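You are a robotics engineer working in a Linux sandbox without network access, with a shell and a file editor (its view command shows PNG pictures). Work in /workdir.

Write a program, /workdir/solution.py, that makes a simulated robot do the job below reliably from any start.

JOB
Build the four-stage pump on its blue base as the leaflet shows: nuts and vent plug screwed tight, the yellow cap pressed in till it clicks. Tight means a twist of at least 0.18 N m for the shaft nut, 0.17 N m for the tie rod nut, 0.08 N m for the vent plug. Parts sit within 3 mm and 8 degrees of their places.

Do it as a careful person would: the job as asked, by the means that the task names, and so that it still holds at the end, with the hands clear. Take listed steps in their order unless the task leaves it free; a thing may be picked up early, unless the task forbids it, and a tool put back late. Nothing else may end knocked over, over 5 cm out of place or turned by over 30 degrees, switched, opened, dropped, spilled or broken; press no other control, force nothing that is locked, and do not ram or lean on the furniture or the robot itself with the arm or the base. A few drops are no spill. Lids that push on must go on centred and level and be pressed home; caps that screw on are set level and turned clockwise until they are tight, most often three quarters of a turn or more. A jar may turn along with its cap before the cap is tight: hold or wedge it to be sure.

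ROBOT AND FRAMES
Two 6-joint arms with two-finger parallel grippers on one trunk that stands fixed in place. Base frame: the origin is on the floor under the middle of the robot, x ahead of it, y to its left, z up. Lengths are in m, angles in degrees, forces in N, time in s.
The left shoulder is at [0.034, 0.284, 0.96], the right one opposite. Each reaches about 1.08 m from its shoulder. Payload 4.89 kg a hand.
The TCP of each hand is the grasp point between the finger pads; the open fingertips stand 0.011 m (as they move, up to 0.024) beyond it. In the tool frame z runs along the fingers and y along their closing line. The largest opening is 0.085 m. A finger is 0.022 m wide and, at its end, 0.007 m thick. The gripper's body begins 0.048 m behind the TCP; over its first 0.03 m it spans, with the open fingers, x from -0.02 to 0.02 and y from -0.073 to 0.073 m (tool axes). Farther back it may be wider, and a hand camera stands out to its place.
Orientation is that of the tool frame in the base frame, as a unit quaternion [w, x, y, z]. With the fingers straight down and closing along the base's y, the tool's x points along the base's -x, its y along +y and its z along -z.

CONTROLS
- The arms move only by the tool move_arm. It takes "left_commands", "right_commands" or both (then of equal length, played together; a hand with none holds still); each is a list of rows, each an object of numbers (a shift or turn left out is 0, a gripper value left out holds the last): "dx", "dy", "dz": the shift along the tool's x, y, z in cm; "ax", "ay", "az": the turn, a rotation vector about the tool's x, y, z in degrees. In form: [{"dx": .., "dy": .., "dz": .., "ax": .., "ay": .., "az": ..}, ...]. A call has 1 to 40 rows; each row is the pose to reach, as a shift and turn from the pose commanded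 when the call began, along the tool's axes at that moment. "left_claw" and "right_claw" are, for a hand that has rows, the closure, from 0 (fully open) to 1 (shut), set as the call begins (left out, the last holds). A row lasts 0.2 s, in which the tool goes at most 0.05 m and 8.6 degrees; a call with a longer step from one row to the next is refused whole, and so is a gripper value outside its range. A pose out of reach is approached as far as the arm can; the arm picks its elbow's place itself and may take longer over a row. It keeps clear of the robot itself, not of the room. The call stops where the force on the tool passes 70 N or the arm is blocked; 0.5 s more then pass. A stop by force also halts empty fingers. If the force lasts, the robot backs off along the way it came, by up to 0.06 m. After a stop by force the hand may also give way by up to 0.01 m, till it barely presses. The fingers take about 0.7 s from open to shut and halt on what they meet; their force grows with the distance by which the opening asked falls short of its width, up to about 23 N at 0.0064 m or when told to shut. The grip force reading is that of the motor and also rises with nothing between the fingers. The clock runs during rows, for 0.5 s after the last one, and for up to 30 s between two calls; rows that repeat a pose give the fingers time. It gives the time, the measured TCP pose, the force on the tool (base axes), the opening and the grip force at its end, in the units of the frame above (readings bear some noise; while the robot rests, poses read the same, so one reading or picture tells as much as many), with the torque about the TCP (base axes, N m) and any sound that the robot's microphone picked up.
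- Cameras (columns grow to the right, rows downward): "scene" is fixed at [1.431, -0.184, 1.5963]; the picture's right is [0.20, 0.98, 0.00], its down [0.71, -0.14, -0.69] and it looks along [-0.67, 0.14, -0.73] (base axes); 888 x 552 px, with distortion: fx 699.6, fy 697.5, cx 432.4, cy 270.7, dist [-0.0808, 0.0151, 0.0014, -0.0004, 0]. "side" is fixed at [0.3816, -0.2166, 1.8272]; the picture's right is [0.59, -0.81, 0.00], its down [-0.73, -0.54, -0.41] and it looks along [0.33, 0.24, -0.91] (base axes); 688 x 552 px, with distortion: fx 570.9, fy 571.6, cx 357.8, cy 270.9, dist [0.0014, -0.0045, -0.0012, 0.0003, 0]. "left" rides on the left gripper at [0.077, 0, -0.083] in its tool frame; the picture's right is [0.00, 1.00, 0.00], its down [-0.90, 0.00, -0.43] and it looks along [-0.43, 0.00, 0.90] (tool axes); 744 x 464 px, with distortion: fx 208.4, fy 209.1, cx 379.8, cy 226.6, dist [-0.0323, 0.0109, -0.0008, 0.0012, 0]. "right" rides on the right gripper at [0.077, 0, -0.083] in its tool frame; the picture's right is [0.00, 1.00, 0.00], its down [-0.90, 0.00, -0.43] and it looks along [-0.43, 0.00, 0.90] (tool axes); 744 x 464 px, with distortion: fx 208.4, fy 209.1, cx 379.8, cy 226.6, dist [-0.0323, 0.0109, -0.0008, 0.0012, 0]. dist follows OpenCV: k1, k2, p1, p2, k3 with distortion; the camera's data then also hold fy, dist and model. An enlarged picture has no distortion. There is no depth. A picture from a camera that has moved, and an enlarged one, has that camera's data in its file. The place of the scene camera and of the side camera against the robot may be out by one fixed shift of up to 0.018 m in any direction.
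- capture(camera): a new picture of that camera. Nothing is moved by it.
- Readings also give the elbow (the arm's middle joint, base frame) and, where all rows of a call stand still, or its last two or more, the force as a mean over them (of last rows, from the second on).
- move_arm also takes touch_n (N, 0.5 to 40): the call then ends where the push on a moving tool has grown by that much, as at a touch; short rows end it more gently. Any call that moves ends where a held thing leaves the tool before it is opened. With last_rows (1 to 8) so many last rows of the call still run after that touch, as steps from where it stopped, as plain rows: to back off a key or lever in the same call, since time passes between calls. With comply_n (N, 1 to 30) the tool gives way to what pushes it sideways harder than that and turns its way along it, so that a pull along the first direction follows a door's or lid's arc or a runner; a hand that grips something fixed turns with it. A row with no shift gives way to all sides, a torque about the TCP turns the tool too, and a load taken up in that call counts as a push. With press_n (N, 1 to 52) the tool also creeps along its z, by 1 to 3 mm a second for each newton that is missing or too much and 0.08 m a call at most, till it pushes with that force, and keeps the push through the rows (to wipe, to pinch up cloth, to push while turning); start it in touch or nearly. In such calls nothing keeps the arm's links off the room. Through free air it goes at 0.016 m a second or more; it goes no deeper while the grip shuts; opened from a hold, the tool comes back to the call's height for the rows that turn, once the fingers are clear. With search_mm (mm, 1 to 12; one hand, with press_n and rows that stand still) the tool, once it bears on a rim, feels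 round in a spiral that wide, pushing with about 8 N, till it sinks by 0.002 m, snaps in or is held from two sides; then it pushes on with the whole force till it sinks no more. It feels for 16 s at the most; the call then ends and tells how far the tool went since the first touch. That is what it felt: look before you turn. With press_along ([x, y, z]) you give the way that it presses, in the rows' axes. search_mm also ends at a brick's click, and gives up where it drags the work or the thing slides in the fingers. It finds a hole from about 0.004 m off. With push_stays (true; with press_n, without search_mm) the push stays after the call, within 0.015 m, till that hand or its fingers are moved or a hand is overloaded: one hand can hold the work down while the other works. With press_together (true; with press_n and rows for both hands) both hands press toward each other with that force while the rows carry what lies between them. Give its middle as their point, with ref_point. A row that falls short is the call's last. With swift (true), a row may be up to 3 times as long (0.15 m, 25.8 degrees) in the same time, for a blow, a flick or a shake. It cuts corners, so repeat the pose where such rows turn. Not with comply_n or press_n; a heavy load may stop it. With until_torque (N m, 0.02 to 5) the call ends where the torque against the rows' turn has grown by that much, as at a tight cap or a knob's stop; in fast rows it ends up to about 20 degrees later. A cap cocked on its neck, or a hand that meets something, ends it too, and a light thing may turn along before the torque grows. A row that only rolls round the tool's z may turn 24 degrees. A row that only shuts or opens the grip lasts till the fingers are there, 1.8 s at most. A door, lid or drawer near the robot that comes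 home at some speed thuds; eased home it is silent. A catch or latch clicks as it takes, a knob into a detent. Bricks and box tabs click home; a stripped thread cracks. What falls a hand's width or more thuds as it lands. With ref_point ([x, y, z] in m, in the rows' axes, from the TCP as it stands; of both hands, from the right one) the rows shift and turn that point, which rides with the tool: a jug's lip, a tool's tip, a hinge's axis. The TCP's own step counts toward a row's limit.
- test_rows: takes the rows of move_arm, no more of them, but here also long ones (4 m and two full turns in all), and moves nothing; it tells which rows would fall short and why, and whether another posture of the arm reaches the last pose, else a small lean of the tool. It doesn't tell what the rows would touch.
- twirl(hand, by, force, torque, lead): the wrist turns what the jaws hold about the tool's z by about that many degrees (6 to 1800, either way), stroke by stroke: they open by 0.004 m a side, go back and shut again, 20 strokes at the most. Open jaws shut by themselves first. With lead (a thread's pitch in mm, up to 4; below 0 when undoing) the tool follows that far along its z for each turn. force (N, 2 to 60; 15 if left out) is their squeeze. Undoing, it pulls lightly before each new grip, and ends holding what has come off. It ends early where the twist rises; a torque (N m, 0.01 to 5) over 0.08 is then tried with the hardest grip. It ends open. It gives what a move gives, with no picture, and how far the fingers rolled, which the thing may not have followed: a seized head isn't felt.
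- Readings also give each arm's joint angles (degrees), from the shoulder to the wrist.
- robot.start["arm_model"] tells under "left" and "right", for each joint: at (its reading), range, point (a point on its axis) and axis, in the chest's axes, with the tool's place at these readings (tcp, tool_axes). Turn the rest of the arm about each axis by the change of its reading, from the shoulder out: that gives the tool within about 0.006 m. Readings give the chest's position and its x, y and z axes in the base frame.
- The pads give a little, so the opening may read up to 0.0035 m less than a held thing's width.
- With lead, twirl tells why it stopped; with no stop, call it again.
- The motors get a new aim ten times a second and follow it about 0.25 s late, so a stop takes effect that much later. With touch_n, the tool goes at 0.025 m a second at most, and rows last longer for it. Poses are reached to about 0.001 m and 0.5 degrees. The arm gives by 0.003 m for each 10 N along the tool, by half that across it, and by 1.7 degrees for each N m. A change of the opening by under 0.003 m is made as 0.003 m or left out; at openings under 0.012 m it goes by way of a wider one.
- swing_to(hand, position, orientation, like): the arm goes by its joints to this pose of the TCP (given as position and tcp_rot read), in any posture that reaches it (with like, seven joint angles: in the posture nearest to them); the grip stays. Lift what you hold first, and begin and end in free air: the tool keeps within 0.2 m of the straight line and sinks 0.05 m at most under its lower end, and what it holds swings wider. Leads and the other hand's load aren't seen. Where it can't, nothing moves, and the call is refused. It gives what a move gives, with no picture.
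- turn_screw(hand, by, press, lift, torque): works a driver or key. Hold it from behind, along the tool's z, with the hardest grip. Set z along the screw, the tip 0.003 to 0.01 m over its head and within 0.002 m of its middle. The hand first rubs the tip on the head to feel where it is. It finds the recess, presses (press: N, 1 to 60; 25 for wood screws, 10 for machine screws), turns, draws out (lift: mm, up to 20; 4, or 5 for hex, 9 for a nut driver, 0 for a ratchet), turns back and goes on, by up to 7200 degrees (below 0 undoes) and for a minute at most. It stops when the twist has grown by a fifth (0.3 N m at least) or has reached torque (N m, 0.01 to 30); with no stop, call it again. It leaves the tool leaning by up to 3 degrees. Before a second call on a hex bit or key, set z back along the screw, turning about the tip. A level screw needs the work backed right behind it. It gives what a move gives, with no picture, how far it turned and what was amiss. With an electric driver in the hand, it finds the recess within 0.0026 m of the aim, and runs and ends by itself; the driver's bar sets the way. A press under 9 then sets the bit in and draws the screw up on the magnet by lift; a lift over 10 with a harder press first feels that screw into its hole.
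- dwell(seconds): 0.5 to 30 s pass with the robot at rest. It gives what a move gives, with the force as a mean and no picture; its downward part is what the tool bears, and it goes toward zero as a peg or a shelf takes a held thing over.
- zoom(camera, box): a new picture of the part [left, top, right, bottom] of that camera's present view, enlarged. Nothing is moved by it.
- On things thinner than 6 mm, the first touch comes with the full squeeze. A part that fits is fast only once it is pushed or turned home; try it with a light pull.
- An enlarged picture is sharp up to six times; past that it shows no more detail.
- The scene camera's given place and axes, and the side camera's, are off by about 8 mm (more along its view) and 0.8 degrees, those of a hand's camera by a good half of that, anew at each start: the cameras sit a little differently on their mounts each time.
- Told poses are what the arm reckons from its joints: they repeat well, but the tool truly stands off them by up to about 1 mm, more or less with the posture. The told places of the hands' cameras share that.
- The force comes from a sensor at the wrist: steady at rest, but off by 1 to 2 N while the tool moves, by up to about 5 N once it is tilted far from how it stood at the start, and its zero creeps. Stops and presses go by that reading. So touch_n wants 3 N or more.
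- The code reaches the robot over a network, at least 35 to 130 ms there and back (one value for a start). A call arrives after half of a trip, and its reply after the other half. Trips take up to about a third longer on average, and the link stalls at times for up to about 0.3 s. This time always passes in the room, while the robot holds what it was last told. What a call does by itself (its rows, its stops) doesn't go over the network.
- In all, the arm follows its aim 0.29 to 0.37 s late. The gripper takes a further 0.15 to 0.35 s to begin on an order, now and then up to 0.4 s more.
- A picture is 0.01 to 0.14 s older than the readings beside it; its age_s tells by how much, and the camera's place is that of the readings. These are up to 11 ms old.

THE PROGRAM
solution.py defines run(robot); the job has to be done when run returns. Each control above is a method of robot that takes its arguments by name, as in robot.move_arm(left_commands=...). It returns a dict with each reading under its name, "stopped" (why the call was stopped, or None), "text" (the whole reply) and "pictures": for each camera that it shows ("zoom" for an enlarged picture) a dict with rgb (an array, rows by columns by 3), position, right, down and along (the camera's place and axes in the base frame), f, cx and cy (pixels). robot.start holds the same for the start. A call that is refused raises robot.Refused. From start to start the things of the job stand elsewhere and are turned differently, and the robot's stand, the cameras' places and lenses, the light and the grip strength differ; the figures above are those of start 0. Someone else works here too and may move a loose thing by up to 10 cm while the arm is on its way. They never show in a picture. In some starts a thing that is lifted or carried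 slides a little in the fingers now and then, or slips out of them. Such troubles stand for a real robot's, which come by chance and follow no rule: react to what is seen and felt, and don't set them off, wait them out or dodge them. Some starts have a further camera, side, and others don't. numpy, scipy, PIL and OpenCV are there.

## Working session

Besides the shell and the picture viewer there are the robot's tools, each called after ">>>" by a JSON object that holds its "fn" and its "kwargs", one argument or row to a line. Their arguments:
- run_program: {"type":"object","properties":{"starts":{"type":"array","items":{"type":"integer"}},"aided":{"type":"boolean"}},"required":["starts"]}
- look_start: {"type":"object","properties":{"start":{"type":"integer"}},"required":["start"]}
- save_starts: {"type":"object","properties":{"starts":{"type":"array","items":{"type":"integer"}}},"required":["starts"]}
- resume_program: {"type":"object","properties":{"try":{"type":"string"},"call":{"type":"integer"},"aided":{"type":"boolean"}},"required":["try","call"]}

Start 0 reads:
t: 0.0
left_position: [0.622, 0.1762, 1.064]
left_tcp_rot: [0.0, -0.001, 1.0, -0.001]
left_force: [0.0, 0.0, 0.0]
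left_wrist_torque: [0.0, 0.0, 0.0]
left_finger_gap: 0.0853
left_gripper_force: 0.1
left_joint angles: [10.8, 15.1, 0.0, 84.3, 99.4, 89.9, 10.9]
left_elbow: [0.168, 0.392, 1.3698]
right_position: [0.5584, -0.2365, 1.0184]
right_tcp_rot: [0.001, 0.0, 1.0, 0.0]
right_force: [0.0, 0.0, 0.0]
right_wrist_torque: [0.0, 0.0, 0.0]
right_finger_gap: 0.0853
right_gripper_force: 0.0
right_joint angles: [5.6, 5.6, 0.0, 102.6, 108.3, 90.0, 5.6]
right_elbow: [0.0999, -0.4091, 1.383]
chest position: [-0.0002, 0.0001, 0.9603]
chest axes: [[1.0, -0.0002, 0.0], [0.0002, 1.0, 0.0], [0.0, 0.0, 1.0]]
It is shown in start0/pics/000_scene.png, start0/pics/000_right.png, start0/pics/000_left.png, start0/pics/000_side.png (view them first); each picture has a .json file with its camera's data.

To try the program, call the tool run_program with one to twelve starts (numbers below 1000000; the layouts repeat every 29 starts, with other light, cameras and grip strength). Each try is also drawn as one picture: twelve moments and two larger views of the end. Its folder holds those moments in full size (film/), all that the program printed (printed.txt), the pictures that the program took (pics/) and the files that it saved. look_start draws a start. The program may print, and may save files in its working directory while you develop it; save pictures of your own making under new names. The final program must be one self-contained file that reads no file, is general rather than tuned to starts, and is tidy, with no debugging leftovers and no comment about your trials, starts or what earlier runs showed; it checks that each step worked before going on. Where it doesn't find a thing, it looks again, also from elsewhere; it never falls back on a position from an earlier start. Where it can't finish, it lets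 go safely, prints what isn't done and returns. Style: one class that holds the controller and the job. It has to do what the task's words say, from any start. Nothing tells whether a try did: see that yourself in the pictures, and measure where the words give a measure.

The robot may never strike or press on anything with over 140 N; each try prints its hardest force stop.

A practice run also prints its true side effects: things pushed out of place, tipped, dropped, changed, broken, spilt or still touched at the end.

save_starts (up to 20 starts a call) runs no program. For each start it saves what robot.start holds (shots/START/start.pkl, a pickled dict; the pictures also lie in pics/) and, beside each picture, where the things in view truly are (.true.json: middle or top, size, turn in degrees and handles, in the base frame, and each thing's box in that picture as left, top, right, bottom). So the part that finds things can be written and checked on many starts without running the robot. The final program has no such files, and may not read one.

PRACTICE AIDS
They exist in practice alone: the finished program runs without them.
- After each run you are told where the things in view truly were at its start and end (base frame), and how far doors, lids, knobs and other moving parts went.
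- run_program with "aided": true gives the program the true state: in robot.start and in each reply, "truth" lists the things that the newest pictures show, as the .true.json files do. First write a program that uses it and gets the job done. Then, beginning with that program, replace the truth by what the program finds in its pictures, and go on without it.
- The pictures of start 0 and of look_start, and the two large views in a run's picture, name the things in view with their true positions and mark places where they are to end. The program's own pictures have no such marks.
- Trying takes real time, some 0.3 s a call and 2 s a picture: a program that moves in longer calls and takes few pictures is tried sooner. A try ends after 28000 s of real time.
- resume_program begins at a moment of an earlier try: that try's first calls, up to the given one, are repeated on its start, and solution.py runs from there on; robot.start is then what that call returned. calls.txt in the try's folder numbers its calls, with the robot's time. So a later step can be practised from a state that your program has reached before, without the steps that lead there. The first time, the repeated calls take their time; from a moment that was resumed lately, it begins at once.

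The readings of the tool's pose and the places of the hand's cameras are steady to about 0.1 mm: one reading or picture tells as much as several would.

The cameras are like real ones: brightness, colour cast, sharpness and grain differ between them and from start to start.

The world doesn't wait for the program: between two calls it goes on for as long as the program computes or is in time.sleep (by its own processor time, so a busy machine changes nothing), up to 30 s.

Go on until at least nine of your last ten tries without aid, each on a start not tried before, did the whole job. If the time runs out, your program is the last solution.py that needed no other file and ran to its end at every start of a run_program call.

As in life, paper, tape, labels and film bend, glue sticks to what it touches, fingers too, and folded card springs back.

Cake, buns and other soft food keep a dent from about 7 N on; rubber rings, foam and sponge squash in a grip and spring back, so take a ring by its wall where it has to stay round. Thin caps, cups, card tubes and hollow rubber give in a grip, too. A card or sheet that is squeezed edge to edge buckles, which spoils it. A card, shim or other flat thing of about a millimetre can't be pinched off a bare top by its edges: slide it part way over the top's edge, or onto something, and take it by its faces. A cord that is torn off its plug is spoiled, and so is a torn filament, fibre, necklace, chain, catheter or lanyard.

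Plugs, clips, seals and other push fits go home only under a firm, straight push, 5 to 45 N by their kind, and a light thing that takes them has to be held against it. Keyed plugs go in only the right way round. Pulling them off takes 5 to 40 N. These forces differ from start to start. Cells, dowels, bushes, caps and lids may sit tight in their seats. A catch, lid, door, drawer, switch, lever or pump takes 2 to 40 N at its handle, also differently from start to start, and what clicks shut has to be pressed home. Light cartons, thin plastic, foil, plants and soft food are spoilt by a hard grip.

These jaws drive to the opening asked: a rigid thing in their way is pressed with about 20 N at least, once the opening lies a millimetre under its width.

```bash
cd /workdir; ls -laR . | head -50; for f in start0/pics/*.json; do echo $f; cat $f; echo; done; nproc; free -g; python3 -c "import cv2,scipy,numpy,sys;print(cv2.__version__,scipy.__version__,numpy.__version__,sys.version)"
```

```text
.:
total 16
drwxr-xr-x  4 agent agent 4096 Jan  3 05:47 .
drwxr-xr-x 22 root  root  4096 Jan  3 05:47 ..
drwxr-xr-x  2 agent agent 4096 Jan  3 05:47 pics
drwxr-xr-x  3 agent agent 4096 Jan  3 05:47 start0

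./pics:
total 8
drwxr-xr-x 2 agent agent 4096 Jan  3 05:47 .
drwxr-xr-x 4 agent agent 4096 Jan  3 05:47 ..

./start0:
total 12
drwxr-xr-x 3 agent agent 4096 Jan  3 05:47 .
drwxr-xr-x 4 agent agent 4096 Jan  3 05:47 ..
drwxr-xr-x 2 agent agent 4096 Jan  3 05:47 pics

./start0/pics:
total 2036
drwxr-xr-x 2 agent agent   4096 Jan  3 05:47 .
drwxr-xr-x 3 agent agent   4096 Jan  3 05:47 ..
-rw-r--r-- 1 agent agent    272 Jan  1  1970 000_left.json
-rw-r--r-- 1 agent agent 511805 Jan  1  1970 000_left.png
-rw-r--r-- 1 agent agent    277 Jan  1  1970 000_right.json
-rw-r--r-- 1 agent agent 430116 Jan  1  1970 000_right.png
-rw-r--r-- 1 agent agent    270 Jan  1  1970 000_scene.json
-rw-r--r-- 1 agent agent 530949 Jan  1  1970 000_scene.png
-rw-r--r-- 1 agent agent    278 Jan  1  1970 000_side.json
-rw-r--r-- 1 agent agent 580810 Jan  1  1970 000_side.png
start0/pics/000_left.json
{"position": [0.5458, 0.1759, 1.1478], "right": [-0.0028, 1.0, -0.0038], "down": [0.9028, 0.0041, 0.43], "along": [0.43, -0.0023, -0.9028], "f": 208.4, "cx": 379.8, "cy": 226.6, "fy": 209.1, "dist": [-0.0323, 0.0109, -0.0008, 0.0012, 0], "model": "radial", "age_s": 0.024}
start0/pics/000_right.json
{"position": [0.4811, -0.2371, 1.1015], "right": [-0.0002, 1.0, -0.0016], "down": [0.9018, 0.0009, 0.4319], "along": [0.4319, -0.0014, -0.9018], "f": 208.4, "cx": 379.8, "cy": 226.6, "fy": 209.1, "dist": [-0.0323, 0.0109, -0.0008, 0.0012, 0], "model": "radial", "age_s": 0.031}
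start0/pics/000_scene.json
{"position": [1.431, -0.184, 1.5963], "right": [0.1989, 0.98, 0.0], "down": [0.714, -0.1449, -0.685], "along": [-0.6713, 0.1362, -0.7286], "f": 699.6, "cx": 432.4, "cy": 270.7, "fy": 697.5, "dist": [-0.0808, 0.0151, 0.0014, -0.0004, 0], "model": "radial", "age_s": 0.08}
start0/pics/000_side.json
{"position": [0.3816, -0.2166, 1.8272], "right": [0.5913, -0.8064, 0.0], "down": [-0.7348, -0.5388, -0.4119], "along": [0.3322, 0.2436, -0.9112], "f": 570.9, "cx": 357.8, "cy": 270.9, "fy": 571.6, "dist": [0.0014, -0.0045, -0.0012, 0.0003, 0], "model": "radial", "age_s": 0.074}
2
               total        used        free      shared  buff/cache   available
Mem:               3           0           3           0           0           3
Swap:              0           0           0
4.12.0 1.16.1 2.3.5 3.13.15 (main, Aug  5 2026, 12:25:43) [GCC 15.3.0]
```

View /workdir/start0/pics/000_scene.png

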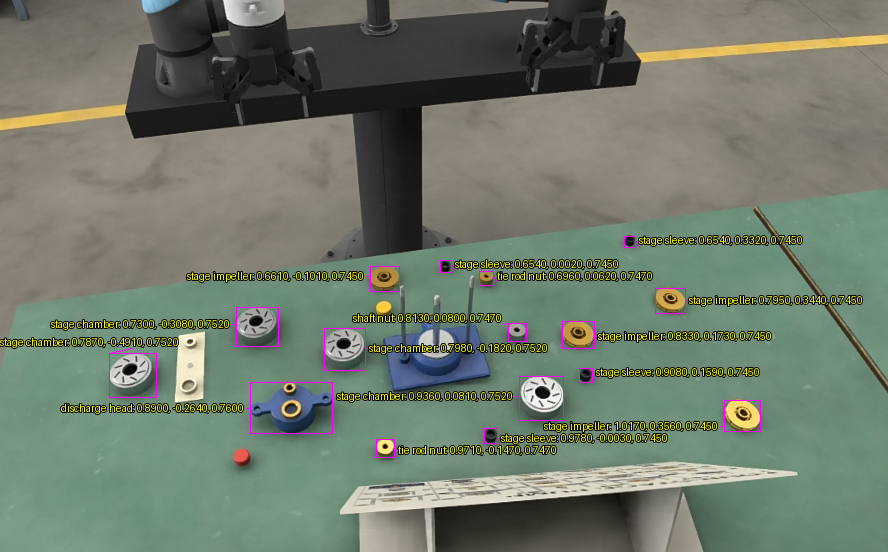

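View /workdir/start0/pics/000_side.png

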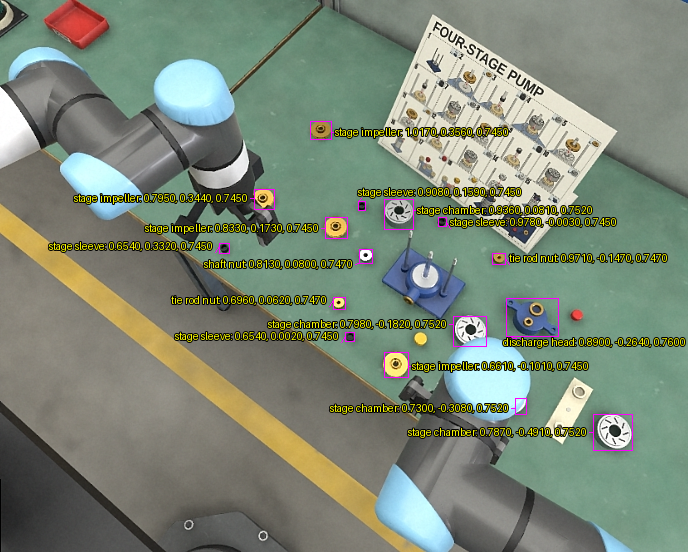

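View /workdir/start0/pics/000_left.png

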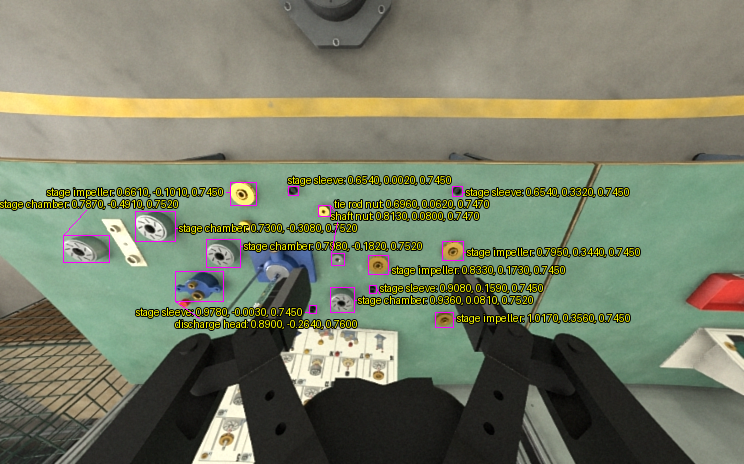

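View /workdir/start0/pics/000_right.png

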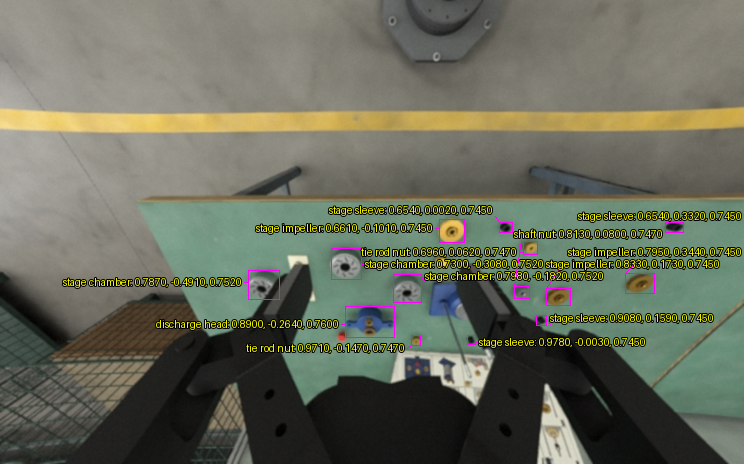

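>>> {"fn": "save_starts", "kwargs": {
  "starts": [0,1,2,3,4,5,6,7,8,9,10,11,12,13,14,15,16,17,18,19]
}}

```text
shots/0: start.pkl, pics/000_scene.true.json, pics/000_right.true.json, pics/000_left.true.json, pics/000_side.true.json
shots/1: start.pkl, pics/000_scene.true.json, pics/000_right.true.json, pics/000_left.true.json, pics/000_side.true.json
shots/2: start.pkl, pics/000_scene.true.json, pics/000_right.true.json, pics/000_left.true.json, pics/000_side.true.json
shots/3: start.pkl, pics/000_scene.true.json, pics/000_right.true.json, pics/000_left.true.json, pics/000_side.true.json
shots/4: start.pkl, pics/000_scene.true.json, pics/000_right.true.json, pics/000_left.true.json, pics/000_side.true.json
shots/5: start.pkl, pics/000_scene.true.json, pics/000_right.true.json, pics/000_left.true.json, pics/000_side.true.json
shots/6: start.pkl, pics/000_scene.true.json, pics/000_right.true.json, pics/000_left.true.json, pics/000_side.true.json
shots/7: start.pkl, pics/000_scene.true.json, pics/000_right.true.json, pics/000_left.true.json, pics/000_side.true.json
shots/8: start.pkl, pics/000_scene.true.json, pics/000_right.true.json, pics/000_left.true.json, pics/000_side.true.json
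shots/9: start.pkl, pics/000_scene.true.json, pics/000_right.true.json, pics/000_left.true.json, pics/000_side.true.json
shots/10: start.pkl, pics/000_scene.true.json, pics/000_right.true.json, pics/000_left.true.json, pics/000_side.true.json
shots/11: start.pkl, pics/000_scene.true.json, pics/000_right.true.json, pics/000_left.true.json, pics/000_side.true.json
shots/12: start.pkl, pics/000_scene.true.json, pics/000_right.true.json, pics/000_left.true.json, pics/000_side.true.json
shots/13: start.pkl, pics/000_scene.true.json, pics/000_right.true.json, pics/000_left.true.json, pics/000_side.true.json
shots/14: start.pkl, pics/000_scene.true.json, pics/000_right.true.json, pics/000_left.true.json, pics/000_side.true.json
shots/15: start.pkl, pics/000_scene.true.json, pics/000_right.true.json, pics/000_left.true.json, pics/000_side.true.json
shots/16: start.pkl, pics/000_scene.true.json, pics/000_right.true.json, pics/000_left.true.json, pics/000_side.true.json
shots/17: start.pkl, pics/000_scene.true.json, pics/000_right.true.json, pics/000_left.true.json, pics/000_side.true.json
shots/18: start.pkl, pics/000_scene.true.json, pics/000_right.true.json, pics/000_left.true.json, pics/000_side.true.json
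shots/19: start.pkl, pics/000_scene.true.json, pics/000_right.true.json, pics/000_left.true.json, pics/000_side.true.json
```

```bash
cd /workdir; cat > solution.py <<'E'
import numpy as np, pickle
def run(robot):
    print({k:(v if k not in('pictures',) else list(v)) for k,v in robot.start.items()})
    print([a for a in dir(robot) if not a.startswith('_')])
    r=robot.zoom(camera='side',box=[370,10,620,260])
    print(r)
    robot.zoom(camera='side',box=[380,30,500,150])
    robot.zoom(camera='side',box=[480,70,620,190])
    robot.zoom(camera='side',box=[370,100,490,220])
    robot.zoom(camera='side',box=[460,140,590,260])
    robot.zoom(camera='scene',box=[360,260,520,400])
    robot.zoom(camera='scene',box=[220,370,360,480])
    robot.zoom(camera='scene',box=[100,310,240,420])
E
```

```text
(no output)
```

>>> {"fn": "run_program", "kwargs": {
  "starts": [0],
  "aided": true
}}

```text
start 0: the program ran to its end; ended at 1 s after 8 calls; force stops 0; side effects: none; picture: runs/002_start0/film.png
truly, at the start (base frame, m): stage impeller middle [0.661, -0.101, 0.745], turned -108.0 degrees; stage sleeve middle [0.908, 0.159, 0.745], turned -70.0 degrees; stage chamber middle [0.798, -0.182, 0.752], turned 69.0 degrees; stage impeller middle [1.017, 0.356, 0.745], turned 145.0 degrees; stage sleeve middle [0.654, 0.332, 0.745], turned 100.0 degrees; stage chamber middle [0.787, -0.491, 0.752], turned 110.0 degrees; stage impeller middle [0.833, 0.173, 0.745], turned 55.0 degrees; stage sleeve middle [0.654, 0.002, 0.745], turned -180.0 degrees; stage chamber middle [0.936, 0.081, 0.752], turned 22.0 degrees; stage impeller middle [0.795, 0.344, 0.745], turned 91.0 degrees; stage sleeve middle [0.978, -0.003, 0.745], turned 28.0 degrees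; stage chamber middle [0.73, -0.308, 0.752], turned 79.0 degrees; discharge head middle [0.89, -0.264, 0.76], turned -90.0 degrees; shaft nut middle [0.813, 0.08, 0.747], turned -132.0 degrees; tie rod nut middle [0.971, -0.147, 0.747], turned -135.0 degrees; tie rod nut middle [0.696, 0.062, 0.747], turned -53.0 degrees
truly, at the end (base frame, m): stage impeller middle [0.661, -0.101, 0.745], turned -108.0 degrees; stage sleeve middle [0.908, 0.159, 0.745], turned -70.0 degrees; stage chamber middle [0.798, -0.182, 0.752], turned 69.0 degrees; stage impeller middle [1.017, 0.356, 0.745], turned 145.0 degrees; stage sleeve middle [0.654, 0.332, 0.745], turned 100.0 degrees; stage chamber middle [0.787, -0.491, 0.752], turned 110.0 degrees; stage impeller middle [0.833, 0.173, 0.745], turned 55.0 degrees; stage sleeve middle [0.654, 0.002, 0.745], turned -180.0 degrees; stage chamber middle [0.936, 0.081, 0.752], turned 22.0 degrees; stage impeller middle [0.795, 0.344, 0.745], turned 91.0 degrees; stage sleeve middle [0.978, -0.003, 0.745], turned 28.0 degrees; stage chamber middle [0.73, -0.308, 0.752], turned 79.0 degrees; discharge head middle [0.89, -0.264, 0.76], turned -90.0 degrees; shaft nut middle [0.813, 0.08, 0.747], turned -132.0 degrees; tie rod nut middle [0.971, -0.147, 0.747], turned -135.0 degrees; tie rod nut middle [0.696, 0.062, 0.747], turned -53.0 degrees
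 -180.0, 'tilt': 0, 'foot_top_z': [0.74, 0.751]}, {'name': 'stage chamber', 'centre': [0.936, 0.081, 0.752], 'size': [0.06, 0.06, 0.025], 'yaw': 22.0, 'tilt': 0, 'foot_top_z': [0.74, 0.765]}, {'name': 'stage impeller', 'centre': [0.795, 0.344, 0.745], 'size': [0.047, 0.047, 0.011], 'yaw': 91.0, 'tilt': 0, 'foot_top_z': [0.74, 0.751]}, {'name': 'stage sleeve', 'centre': [0.978, -0.003, 0.745], 'size': [0.017, 0.017, 0.011], 'yaw': 28.0, 'tilt': 0, 'foot_top_z': [0.74, 0.751]}, {'name': 'stage chamber', 'centre': [0.73, -0.308, 0.752], 'size': [0.06, 0.06, 0.025], 'yaw': 79.0, 'tilt': 0, 'foot_top_z': [0.74, 0.765]}, {'name': 'discharge head', 'centre': [0.89, -0.264, 0.76], 'size': [0.112, 0.06, 0.04], 'yaw': -90.0, 'tilt': 0, 'foot_top_z': [0.74, 0.78]}, {'name': 'shaft nut', 'centre': [0.813, 0.08, 0.747], 'size': [0.026, 0.026, 0.014], 'yaw': -132.0, 'tilt': 0, 'foot_top_z': [0.74, 0.754]}, {'name': 'tie rod nut', 'centre': [0.971, -0.147, 0.747], 'size': [0.022, 0.022, 0.014], 'yaw': -135.0, 'tilt': 0, 'foot_top_z': [0.74, 0.754]}, {'name': 'tie rod nut', 'centre': [0.696, 0.062, 0.747], 'size': [0.022, 0.022, 0.014], 'yaw': -53.0, 'tilt': 0, 'foot_top_z': [0.74, 0.754]}], 'pictures': {'zoom': {'position': array([ 0.3816, -0.2166,  1.8272]), 'right': array([ 0.5913, -0.8064,  0.    ]), 'down': array([-0.7348, -0.5388, -0.4119]), 'along': array([ 0.3322,  0.2436, -0.9112]), 'f': 1254.0, 'cx': 42.7, 'cy': 571.2, 'age_s': 0.031, 'rgb': array([[[ 98,  99,  99],
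        [ 85,  87,  85],
        [ 68,  70,  68],
        ...,
        [134, 139, 129],
        [128, 134, 124],
        [129, 134, 124]],

       [[ 92,  92,  92],
        [ 81,  82,  81],
        [ 68,  70,  68],
        ...,
        [132, 137, 128],
        [131, 135, 125],
        [130, 135, 125]],

       [[ 84,  84,  85],
        [ 82,  82,  83],
        [ 71,  72,  71],
        ...,
        [131, 137, 128],
        [131, 135, 126],
        [130, 135, 125]],

       ...,

       [[108, 141, 121],
        [108, 142, 122],
        [110, 145, 124],
        ...,
        [114, 145, 125],
        [113, 144, 124],
        [115, 147, 127]],

       [[109, 143, 123],
        [107, 143, 123],
        [108, 144, 123],
        ...,
        [113, 144, 124],
        [113, 143, 124],
        [113, 143, 124]],

       [[109, 143, 121],
        [109, 144, 124],
        [110, 144, 125],
        ...,
        [113, 146, 124],
        [116, 147, 126],
        [115, 145, 126]]], shape=(548, 688, 3), dtype=uint8)}}}
```

```bash
cd /workdir; ls -R runs | head -50; head -c 9000 runs/002_start0/printed.txt; echo; cat runs/002_start0/calls.txt; cat shots/0/pics/000_scene.true.json | head -c 1500
```

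```text
runs:
002_start0

runs/002_start0:
calls.txt
film
film.png
pics
printed.txt
solution.py

runs/002_start0/film:
00_0s.png
01_0s.png
02_0s.png
03_0s.png
04_0s.png
05_0s.png
06_1s.png
07_1s.png
08_1s.png
09_1s.png
10_1s.png
11_1s.png

runs/002_start0/pics:
000_left.json
000_left.png
000_right.json
000_right.png
000_scene.json
000_scene.png
000_side.json
000_side.png
001_zoom.json
001_zoom.png
002_zoom.json
002_zoom.png
003_zoom.json
003_zoom.png
004_zoom.json
004_zoom.png
005_zoom.json
005_zoom.png
006_zoom.json
006_zoom.png
007_zoom.json
007_zoom.png
008_zoom.json
008_zoom.png
{'stopped': None, 'text': 't: 0.0\nleft_position: [0.622, 0.1762, 1.064]\nleft_tcp_rot: [0.0, -0.001, 1.0, -0.001]\nleft_force: [0.0, 0.0, 0.0]\nleft_wrist_torque: [0.0, 0.0, 0.0]\nleft_finger_gap: 0.0853\nleft_gripper_force: 0.1\nleft_joint angles: [10.8, 15.1, 0.0, 84.3, 99.4, 89.9, 10.9]\nleft_elbow: [0.168, 0.392, 1.3698]\nright_position: [0.5584, -0.2365, 1.0184]\nright_tcp_rot: [0.001, 0.0, 1.0, 0.0]\nright_force: [0.0, 0.0, 0.0]\nright_wrist_torque: [0.0, 0.0, 0.0]\nright_finger_gap: 0.0853\nright_gripper_force: 0.0\nright_joint angles: [5.6, 5.6, 0.0, 102.6, 108.3, 90.0, 5.6]\nright_elbow: [0.0999, -0.4091, 1.383]\nchest position: [-0.0002, 0.0001, 0.9603]\nchest axes: [[1.0, -0.0002, 0.0], [0.0002, 1.0, 0.0], [0.0, 0.0, 1.0]]', 't': 0.0, 'left_position': [0.622, 0.1762, 1.064], 'left_tcp_rot': [0.0, -0.001, 1.0, -0.001], 'left_force': [0.0, 0.0, 0.0], 'left_wrist_torque': [0.0, 0.0, 0.0], 'left_finger_gap': 0.0853, 'left_gripper_force': 0.1, 'left_joint angles': [10.8, 15.1, 0.0, 84.3, 99.4, 89.9, 10.9], 'left_elbow': [0.168, 0.392, 1.3698], 'right_position': [0.5584, -0.2365, 1.0184], 'right_tcp_rot': [0.001, 0.0, 1.0, 0.0], 'right_force': [0.0, 0.0, 0.0], 'right_wrist_torque': [0.0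, 0.0, 0.0], 'right_finger_gap': 0.0853, 'right_gripper_force': 0.0, 'right_joint angles': [5.6, 5.6, 0.0, 102.6, 108.3, 90.0, 5.6], 'right_elbow': [0.0999, -0.4091, 1.383], 'chest position': [-0.0002, 0.0001, 0.9603], 'chest axes': [[1.0, -0.0002, 0.0], [0.0002, 1.0, 0.0], [0.0, 0.0, 1.0]], 'truth': [{'name': 'stage impeller', 'centre': [0.661, -0.101, 0.745], 'size': [0.047, 0.047, 0.011], 'yaw': -108.0, 'tilt': 0, 'foot_top_z': [0.74, 0.751]}, {'name': 'stage sleeve', 'centre': [0.908, 0.159, 0.745], 'size': [0.017, 0.017, 0.011], 'yaw': -70.0, 'tilt': 0, 'foot_top_z': [0.74, 0.751]}, {'name': 'stage chamber', 'centre': [0.798, -0.182, 0.752], 'size': [0.06, 0.06, 0.025], 'yaw': 69.0, 'tilt': 0, 'foot_top_z': [0.74, 0.765]}, {'name': 'stage impeller', 'centre': [1.017, 0.356, 0.745], 'size': [0.047, 0.047, 0.011], 'yaw': 145.0, 'tilt': 0, 'foot_top_z': [0.74, 0.751]}, {'name': 'stage sleeve', 'centre': [0.654, 0.332, 0.745], 'size': [0.017, 0.017, 0.011], 'yaw': 100.0, 'tilt': 0, 'foot_top_z': [0.74, 0.751]}, {'name': 'stage chamber', 'centre': [0.787, -0.491, 0.752], 'size': [0.06, 0.06, 0.025], 'yaw': 110.0, 'tilt': 0, 'foot_top_z': [0.74, 0.765]}, {'name': 'stage impeller', 'centre': [0.833, 0.173, 0.745], 'size': [0.047, 0.047, 0.011], 'yaw': 55.0, 'tilt': 0, 'foot_top_z': [0.74, 0.751]}, {'name': 'stage sleeve', 'centre': [0.654, 0.002, 0.745], 'size': [0.017, 0.017, 0.011], 'yaw': -180.0, 'tilt': 0, 'foot_top_z': [0.74, 0.751]}, {'name': 'stage chamber', 'centre': [0.936, 0.081, 0.752], 'size': [0.06, 0.06, 0.025], 'yaw': 22.0, 'tilt': 0, 'foot_top_z': [0.74, 0.765]}, {'name': 'stage impeller', 'centre': [0.795, 0.344, 0.745], 'size': [0.047, 0.047, 0.011], 'yaw': 91.0, 'tilt': 0, 'foot_top_z': [0.74, 0.751]}, {'name': 'stage sleeve', 'centre': [0.978, -0.003, 0.745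], 'size': [0.017, 0.017, 0.011], 'yaw': 28.0, 'tilt': 0, 'foot_top_z': [0.74, 0.751]}, {'name': 'stage chamber', 'centre': [0.73, -0.308, 0.752], 'size': [0.06, 0.06, 0.025], 'yaw': 79.0, 'tilt': 0, 'foot_top_z': [0.74, 0.765]}, {'name': 'discharge head', 'centre': [0.89, -0.264, 0.76], 'size': [0.112, 0.06, 0.04], 'yaw': -90.0, 'tilt': 0, 'foot_top_z': [0.74, 0.78]}, {'name': 'shaft nut', 'centre': [0.813, 0.08, 0.747], 'size': [0.026, 0.026, 0.014], 'yaw': -132.0, 'tilt': 0, 'foot_top_z': [0.74, 0.754]}, {'name': 'tie rod nut', 'centre': [0.971, -0.147, 0.747], 'size': [0.022, 0.022, 0.014], 'yaw': -135.0, 'tilt': 0, 'foot_top_z': [0.74, 0.754]}, {'name': 'tie rod nut', 'centre': [0.696, 0.062, 0.747], 'size': [0.022, 0.022, 0.014], 'yaw': -53.0, 'tilt': 0, 'foot_top_z': [0.74, 0.754]}], 'pictures': ['scene', 'right', 'left', 'side'], 'arm_model': {'left': {'at': [10.76, 15.11, 0.0, 84.29, 99.38, 89.87, 10.87], 'range': [[-170.0, 170.0], [-95.0, 112.0], [0.0, 0.0], [2.0, 164.0], [-66.0, 273.0], [-170.0, 170.0], [-175.0, 175.0]], 'point': [[0.06, 0.42, 0.0], [0.0343, 0.2844, 0.0], [0.0343, 0.2844, 0.0], [0.1675, 0.3924, 0.4103], [0.5475, 0.3203, 0.3463], [0.5238, 0.1955, 0.3463], [0.622, 0.1766, 0.2463]], 'axis': [[0.0, 0.0, -1.0], [0.1866, 0.9824, 0.0], [0.0, 0.0, 0.0], [0.1866, 0.9824, 0.0], [-0.1866, -0.9824, 0.0], [0.9824, -0.1866, -0.0003], [0.0007, 0.0023, 1.0]], 'slides': [False, False, False, False, False, False, False], 'tcp': [0.6219, 0.1763, 0.1042], 'tool_axes': [[-1.0, -0.002, 0.0007], [-0.002, 1.0, -0.0023], [-0.0007, -0.0023, -1.0]]}, 'right': {'at': [5.59, 5.58, 0.0, 102.62, 108.27, 90.01, 5.6], 'range': [[-170.0, 170.0], [-95.0, 112.0], [0.0, 0.0], [2.0, 164.0], [-66.0, 273.0], [-170.0, 170.0], [-175.0, 175.0]], 'point': [[0.06, -0.42, 0.0], [0.0466, -0.2827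, 0.0], [0.0466, -0.2827, 0.0], [0.1004, -0.409, 0.423], [0.471, -0.3727, 0.3005], [0.4587, -0.2463, 0.3005], [0.5583, -0.2366, 0.2007]], 'axis': [[0.0, 0.0, 1.0], [-0.0975, 0.9952, 0.0], [0.0, 0.0, 0.0], [-0.0975, 0.9952, 0.0], [0.0975, -0.9952, 0.0], [-0.9952, -0.0975, -0.0013], [0.0013, 0.0, -1.0]], 'slides': [False, False, False, False, False, False, False], 'tcp': [0.5585, -0.2366, 0.0586], 'tool_axes': [[-1.0, 0.0002, -0.0013], [0.0002, 1.0, 0.0], [0.0013, 0.0, -1.0]]}}}
['Refused', 'start']
{'stopped': None, 'text': '2.20 times; it has an f, cx and cy of its own', '2.20 times; it has an f, cx and cy of its own': '', 'truth': [{'name': 'stage impeller', 'centre': [0.661, -0.101, 0.745], 'size': [0.047, 0.047, 0.011], 'yaw': -108.0, 'tilt': 0, 'foot_top_z': [0.74, 0.751]}, {'name': 'stage sleeve', 'centre': [0.908, 0.159, 0.745], 'size': [0.017, 0.017, 0.011], 'yaw': -70.0, 'tilt': 0, 'foot_top_z': [0.74, 0.751]}, {'name': 'stage chamber', 'centre': [0.798, -0.182, 0.752], 'size': [0.06, 0.06, 0.025], 'yaw': 69.0, 'tilt': 0, 'foot_top_z': [0.74, 0.765]}, {'name': 'stage impeller', 'centre': [1.017, 0.356, 0.745], 'size': [0.047, 0.047, 0.011], 'yaw': 145.0, 'tilt': 0, 'foot_top_z': [0.74, 0.751]}, {'name': 'stage sleeve', 'centre': [0.654, 0.332, 0.745], 'size': [0.017, 0.017, 0.011], 'yaw': 100.0, 'tilt': 0, 'foot_top_z': [0.74, 0.751]}, {'name': 'stage chamber', 'centre': [0.787, -0.491, 0.752], 'size': [0.06, 0.06, 0.025], 'yaw': 110.0, 'tilt': 0, 'foot_top_z': [0.74, 0.765]}, {'name': 'stage impeller', 'centre': [0.833, 0.173, 0.745], 'size': [0.047, 0.047, 0.011], 'yaw': 55.0, 'tilt': 0, 'foot_top_z': [0.74, 0.751]}, {'name': 'stage sleeve', 'centre': [0.654, 0.002, 0.745], 'size': [0.017, 0.017, 0.011], 'yaw': -180.0, 'tilt': 0, 'foot_top_z': [0.74, 0.751]}, {'name':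 'stage chamber', 'centre': [0.936, 0.081, 0.752], 'size': [0.06, 0.06, 0.025], 'yaw': 22.0, 'tilt': 0, 'foot_top_z': [0.74, 0.765]}, {'name': 'stage impeller', 'centre': [0.795, 0.344, 0.745], 'size': [0.047, 0.047, 0.011], 'yaw': 91.0, 'tilt': 0, 'foot_top_z': [0.74, 0.751]}, {'name': 'stage sleeve', 'centre': [0.978, -0.003, 0.745], 'size': [0.017, 0.017, 0.011], 'yaw': 28.0, 'tilt': 0, 'foot_top_z': [0.74, 0.751]}, {'name': 'stage chamber', 'centre': [0.73, -0.308, 0.752], 'size': [0.06, 0.06, 0.025], 'yaw': 79.0, 'tilt': 0, 'foot_top_z': [0.74, 0.765]}, {'name': 'discharge head', 'centre': [0.89, -0.264, 0.76], 'size': [0.112, 0.06, 0.04], 'yaw': -90.0, 'tilt': 0, 'foot_top_z': [0.74, 0.78]}, {'name': 'shaft nut', 'centre': [0.813, 0.08, 0.747], 'size': [0.026, 0.026, 0.014], 'yaw': -132.0, 'tilt': 0, 'foot_top_z': [0.74, 0.754]}, {'name': 'tie rod nut', 'centre': [0.971, -0.147, 0.747], 'size': [0.022, 0.022, 0.014], 'yaw': -135.0, 'tilt': 0, 'foot_top_z': [0.74, 0.754]}, {'name': 'tie rod nut', 'centre': [0.696, 0.062, 0.747], 'size': [0.022, 0.022, 0.014], 'yaw': -53.0, 'tilt': 0, 'foot_top_z': [0.74, 0.754]}], 'pictures': {'zoom': {'position': array([ 0.3816, -0.2166,  1.8272]), 'right': array([ 0.5913, -0.8064,  0.    ]), 'down': array([-0.7348, -0.5388, -0.4119]), 'along': array([ 0.3322,  0.2436, -0.9112]), 'f': 1254.0, 'cx': 42.7, 'cy': 571.2, 'age_s': 0.031, 'rgb': array([[[ 98,  99,  99],
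        [ 85,  87,  85],
        [ 68,  70,  68],
        ...,
        [134, 139, 129],
        [128, 134, 124],
        [129, 134, 124]],

       [[ 92,  92,  92],
        [ 81,  82,  81],
        [ 68,  70,  68],
        ...,
        [132, 137, 128],
        [131, 135, 125],
        [130, 135, 125]],

       [[ 84,  84,  85],
        [ 82,  82,  83],
        [ 71,  72,  71],
        ...,
        [131, 137, 128],
        [131, 135, 126],
        [130, 135, 125]],

       ...,

       [[108, 141, 121],
        [108, 142, 122],
        [110, 145, 124],
        ...,
        [114, 145, 125],
        [113, 144, 124],
        [115, 147, 127]],

       [[109, 143, 123],
        [107, 143, 123],
        [108, 144, 123],
        ...,
        [113, 144, 124],
        [113, 143, 124],
        [113, 143, 124]],

       [[109, 143, 121],
        [109, 144, 124],
        [110, 144, 125],
        ...,
        [113, 146, 124],
        [116, 14
1 0.1 s zoom
2 0.2 s zoom
3 0.3 s zoom
4 0.3 s zoom
5 0.4 s zoom
6 0.5 s zoom
7 0.6 s zoom
8 0.7 s zoom
{"time_s": 0.0, "things": [{"name": "stage impeller", "centre": [0.661, -0.101, 0.745], "size": [0.047, 0.047, 0.011], "yaw": -108.0, "tilt": 0, "foot_top_z": [0.74, 0.751], "box": [370, 266, 399, 291]}, {"name": "stage sleeve", "centre": [0.908, 0.159, 0.745], "size": [0.017, 0.017, 0.011], "yaw": -70.0, "tilt": 0, "foot_top_z": [0.74, 0.751], "box": [579, 368, 592, 382]}, {"name": "stage chamber", "centre": [0.798, -0.182, 0.752], "size": [0.06, 0.06, 0.025], "yaw": 69.0, "tilt": 0, "foot_top_z": [0.74, 0.765], "box": [324, 328, 365, 370]}, {"name": "stage impeller", "centre": [1.017, 0.356, 0.745], "size": [0.047, 0.047, 0.011], "yaw": 145.0, "tilt": 0, "foot_top_z": [0.74, 0.751], "box": [724, 400, 760, 431]}, {"name": "stage sleeve", "centre":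 [0.654, 0.332, 0.745], "size": [0.017, 0.017, 0.011], "yaw": 100.0, "tilt": 0, "foot_top_z": [0.74, 0.751], "box": [624, 236, 635, 247]}, {"name": "stage chamber", "centre": [0.787, -0.491, 0.752], "size": [0.06, 0.06, 0.025], "yaw": 110.0, "tilt": 0, "foot_top_z": [0.74, 0.765], "box": [109, 353, 156, 397]}, {"name": "stage impeller", "centre": [0.833, 0.173, 0.745], "size": [0.047, 0.047, 0.011], "yaw": 55.0, "tilt": 0, "foot_top_z": [0.74, 0.751], "box": [562, 321, 594, 348]}, {"name": "stage sleeve", "centre": [0.654, 0.002, 0.745], "size": [0.017, 0.017, 0.011], "yaw": -180.0, "tilt": 0, "foot_top_z": [0.74, 0.751], "box": [440, 260, 451, 272]}, {"name": "stage chamber", "centre": [0.936, 0.081, 0.752], "size": [0.06, 0.06, 0.
```

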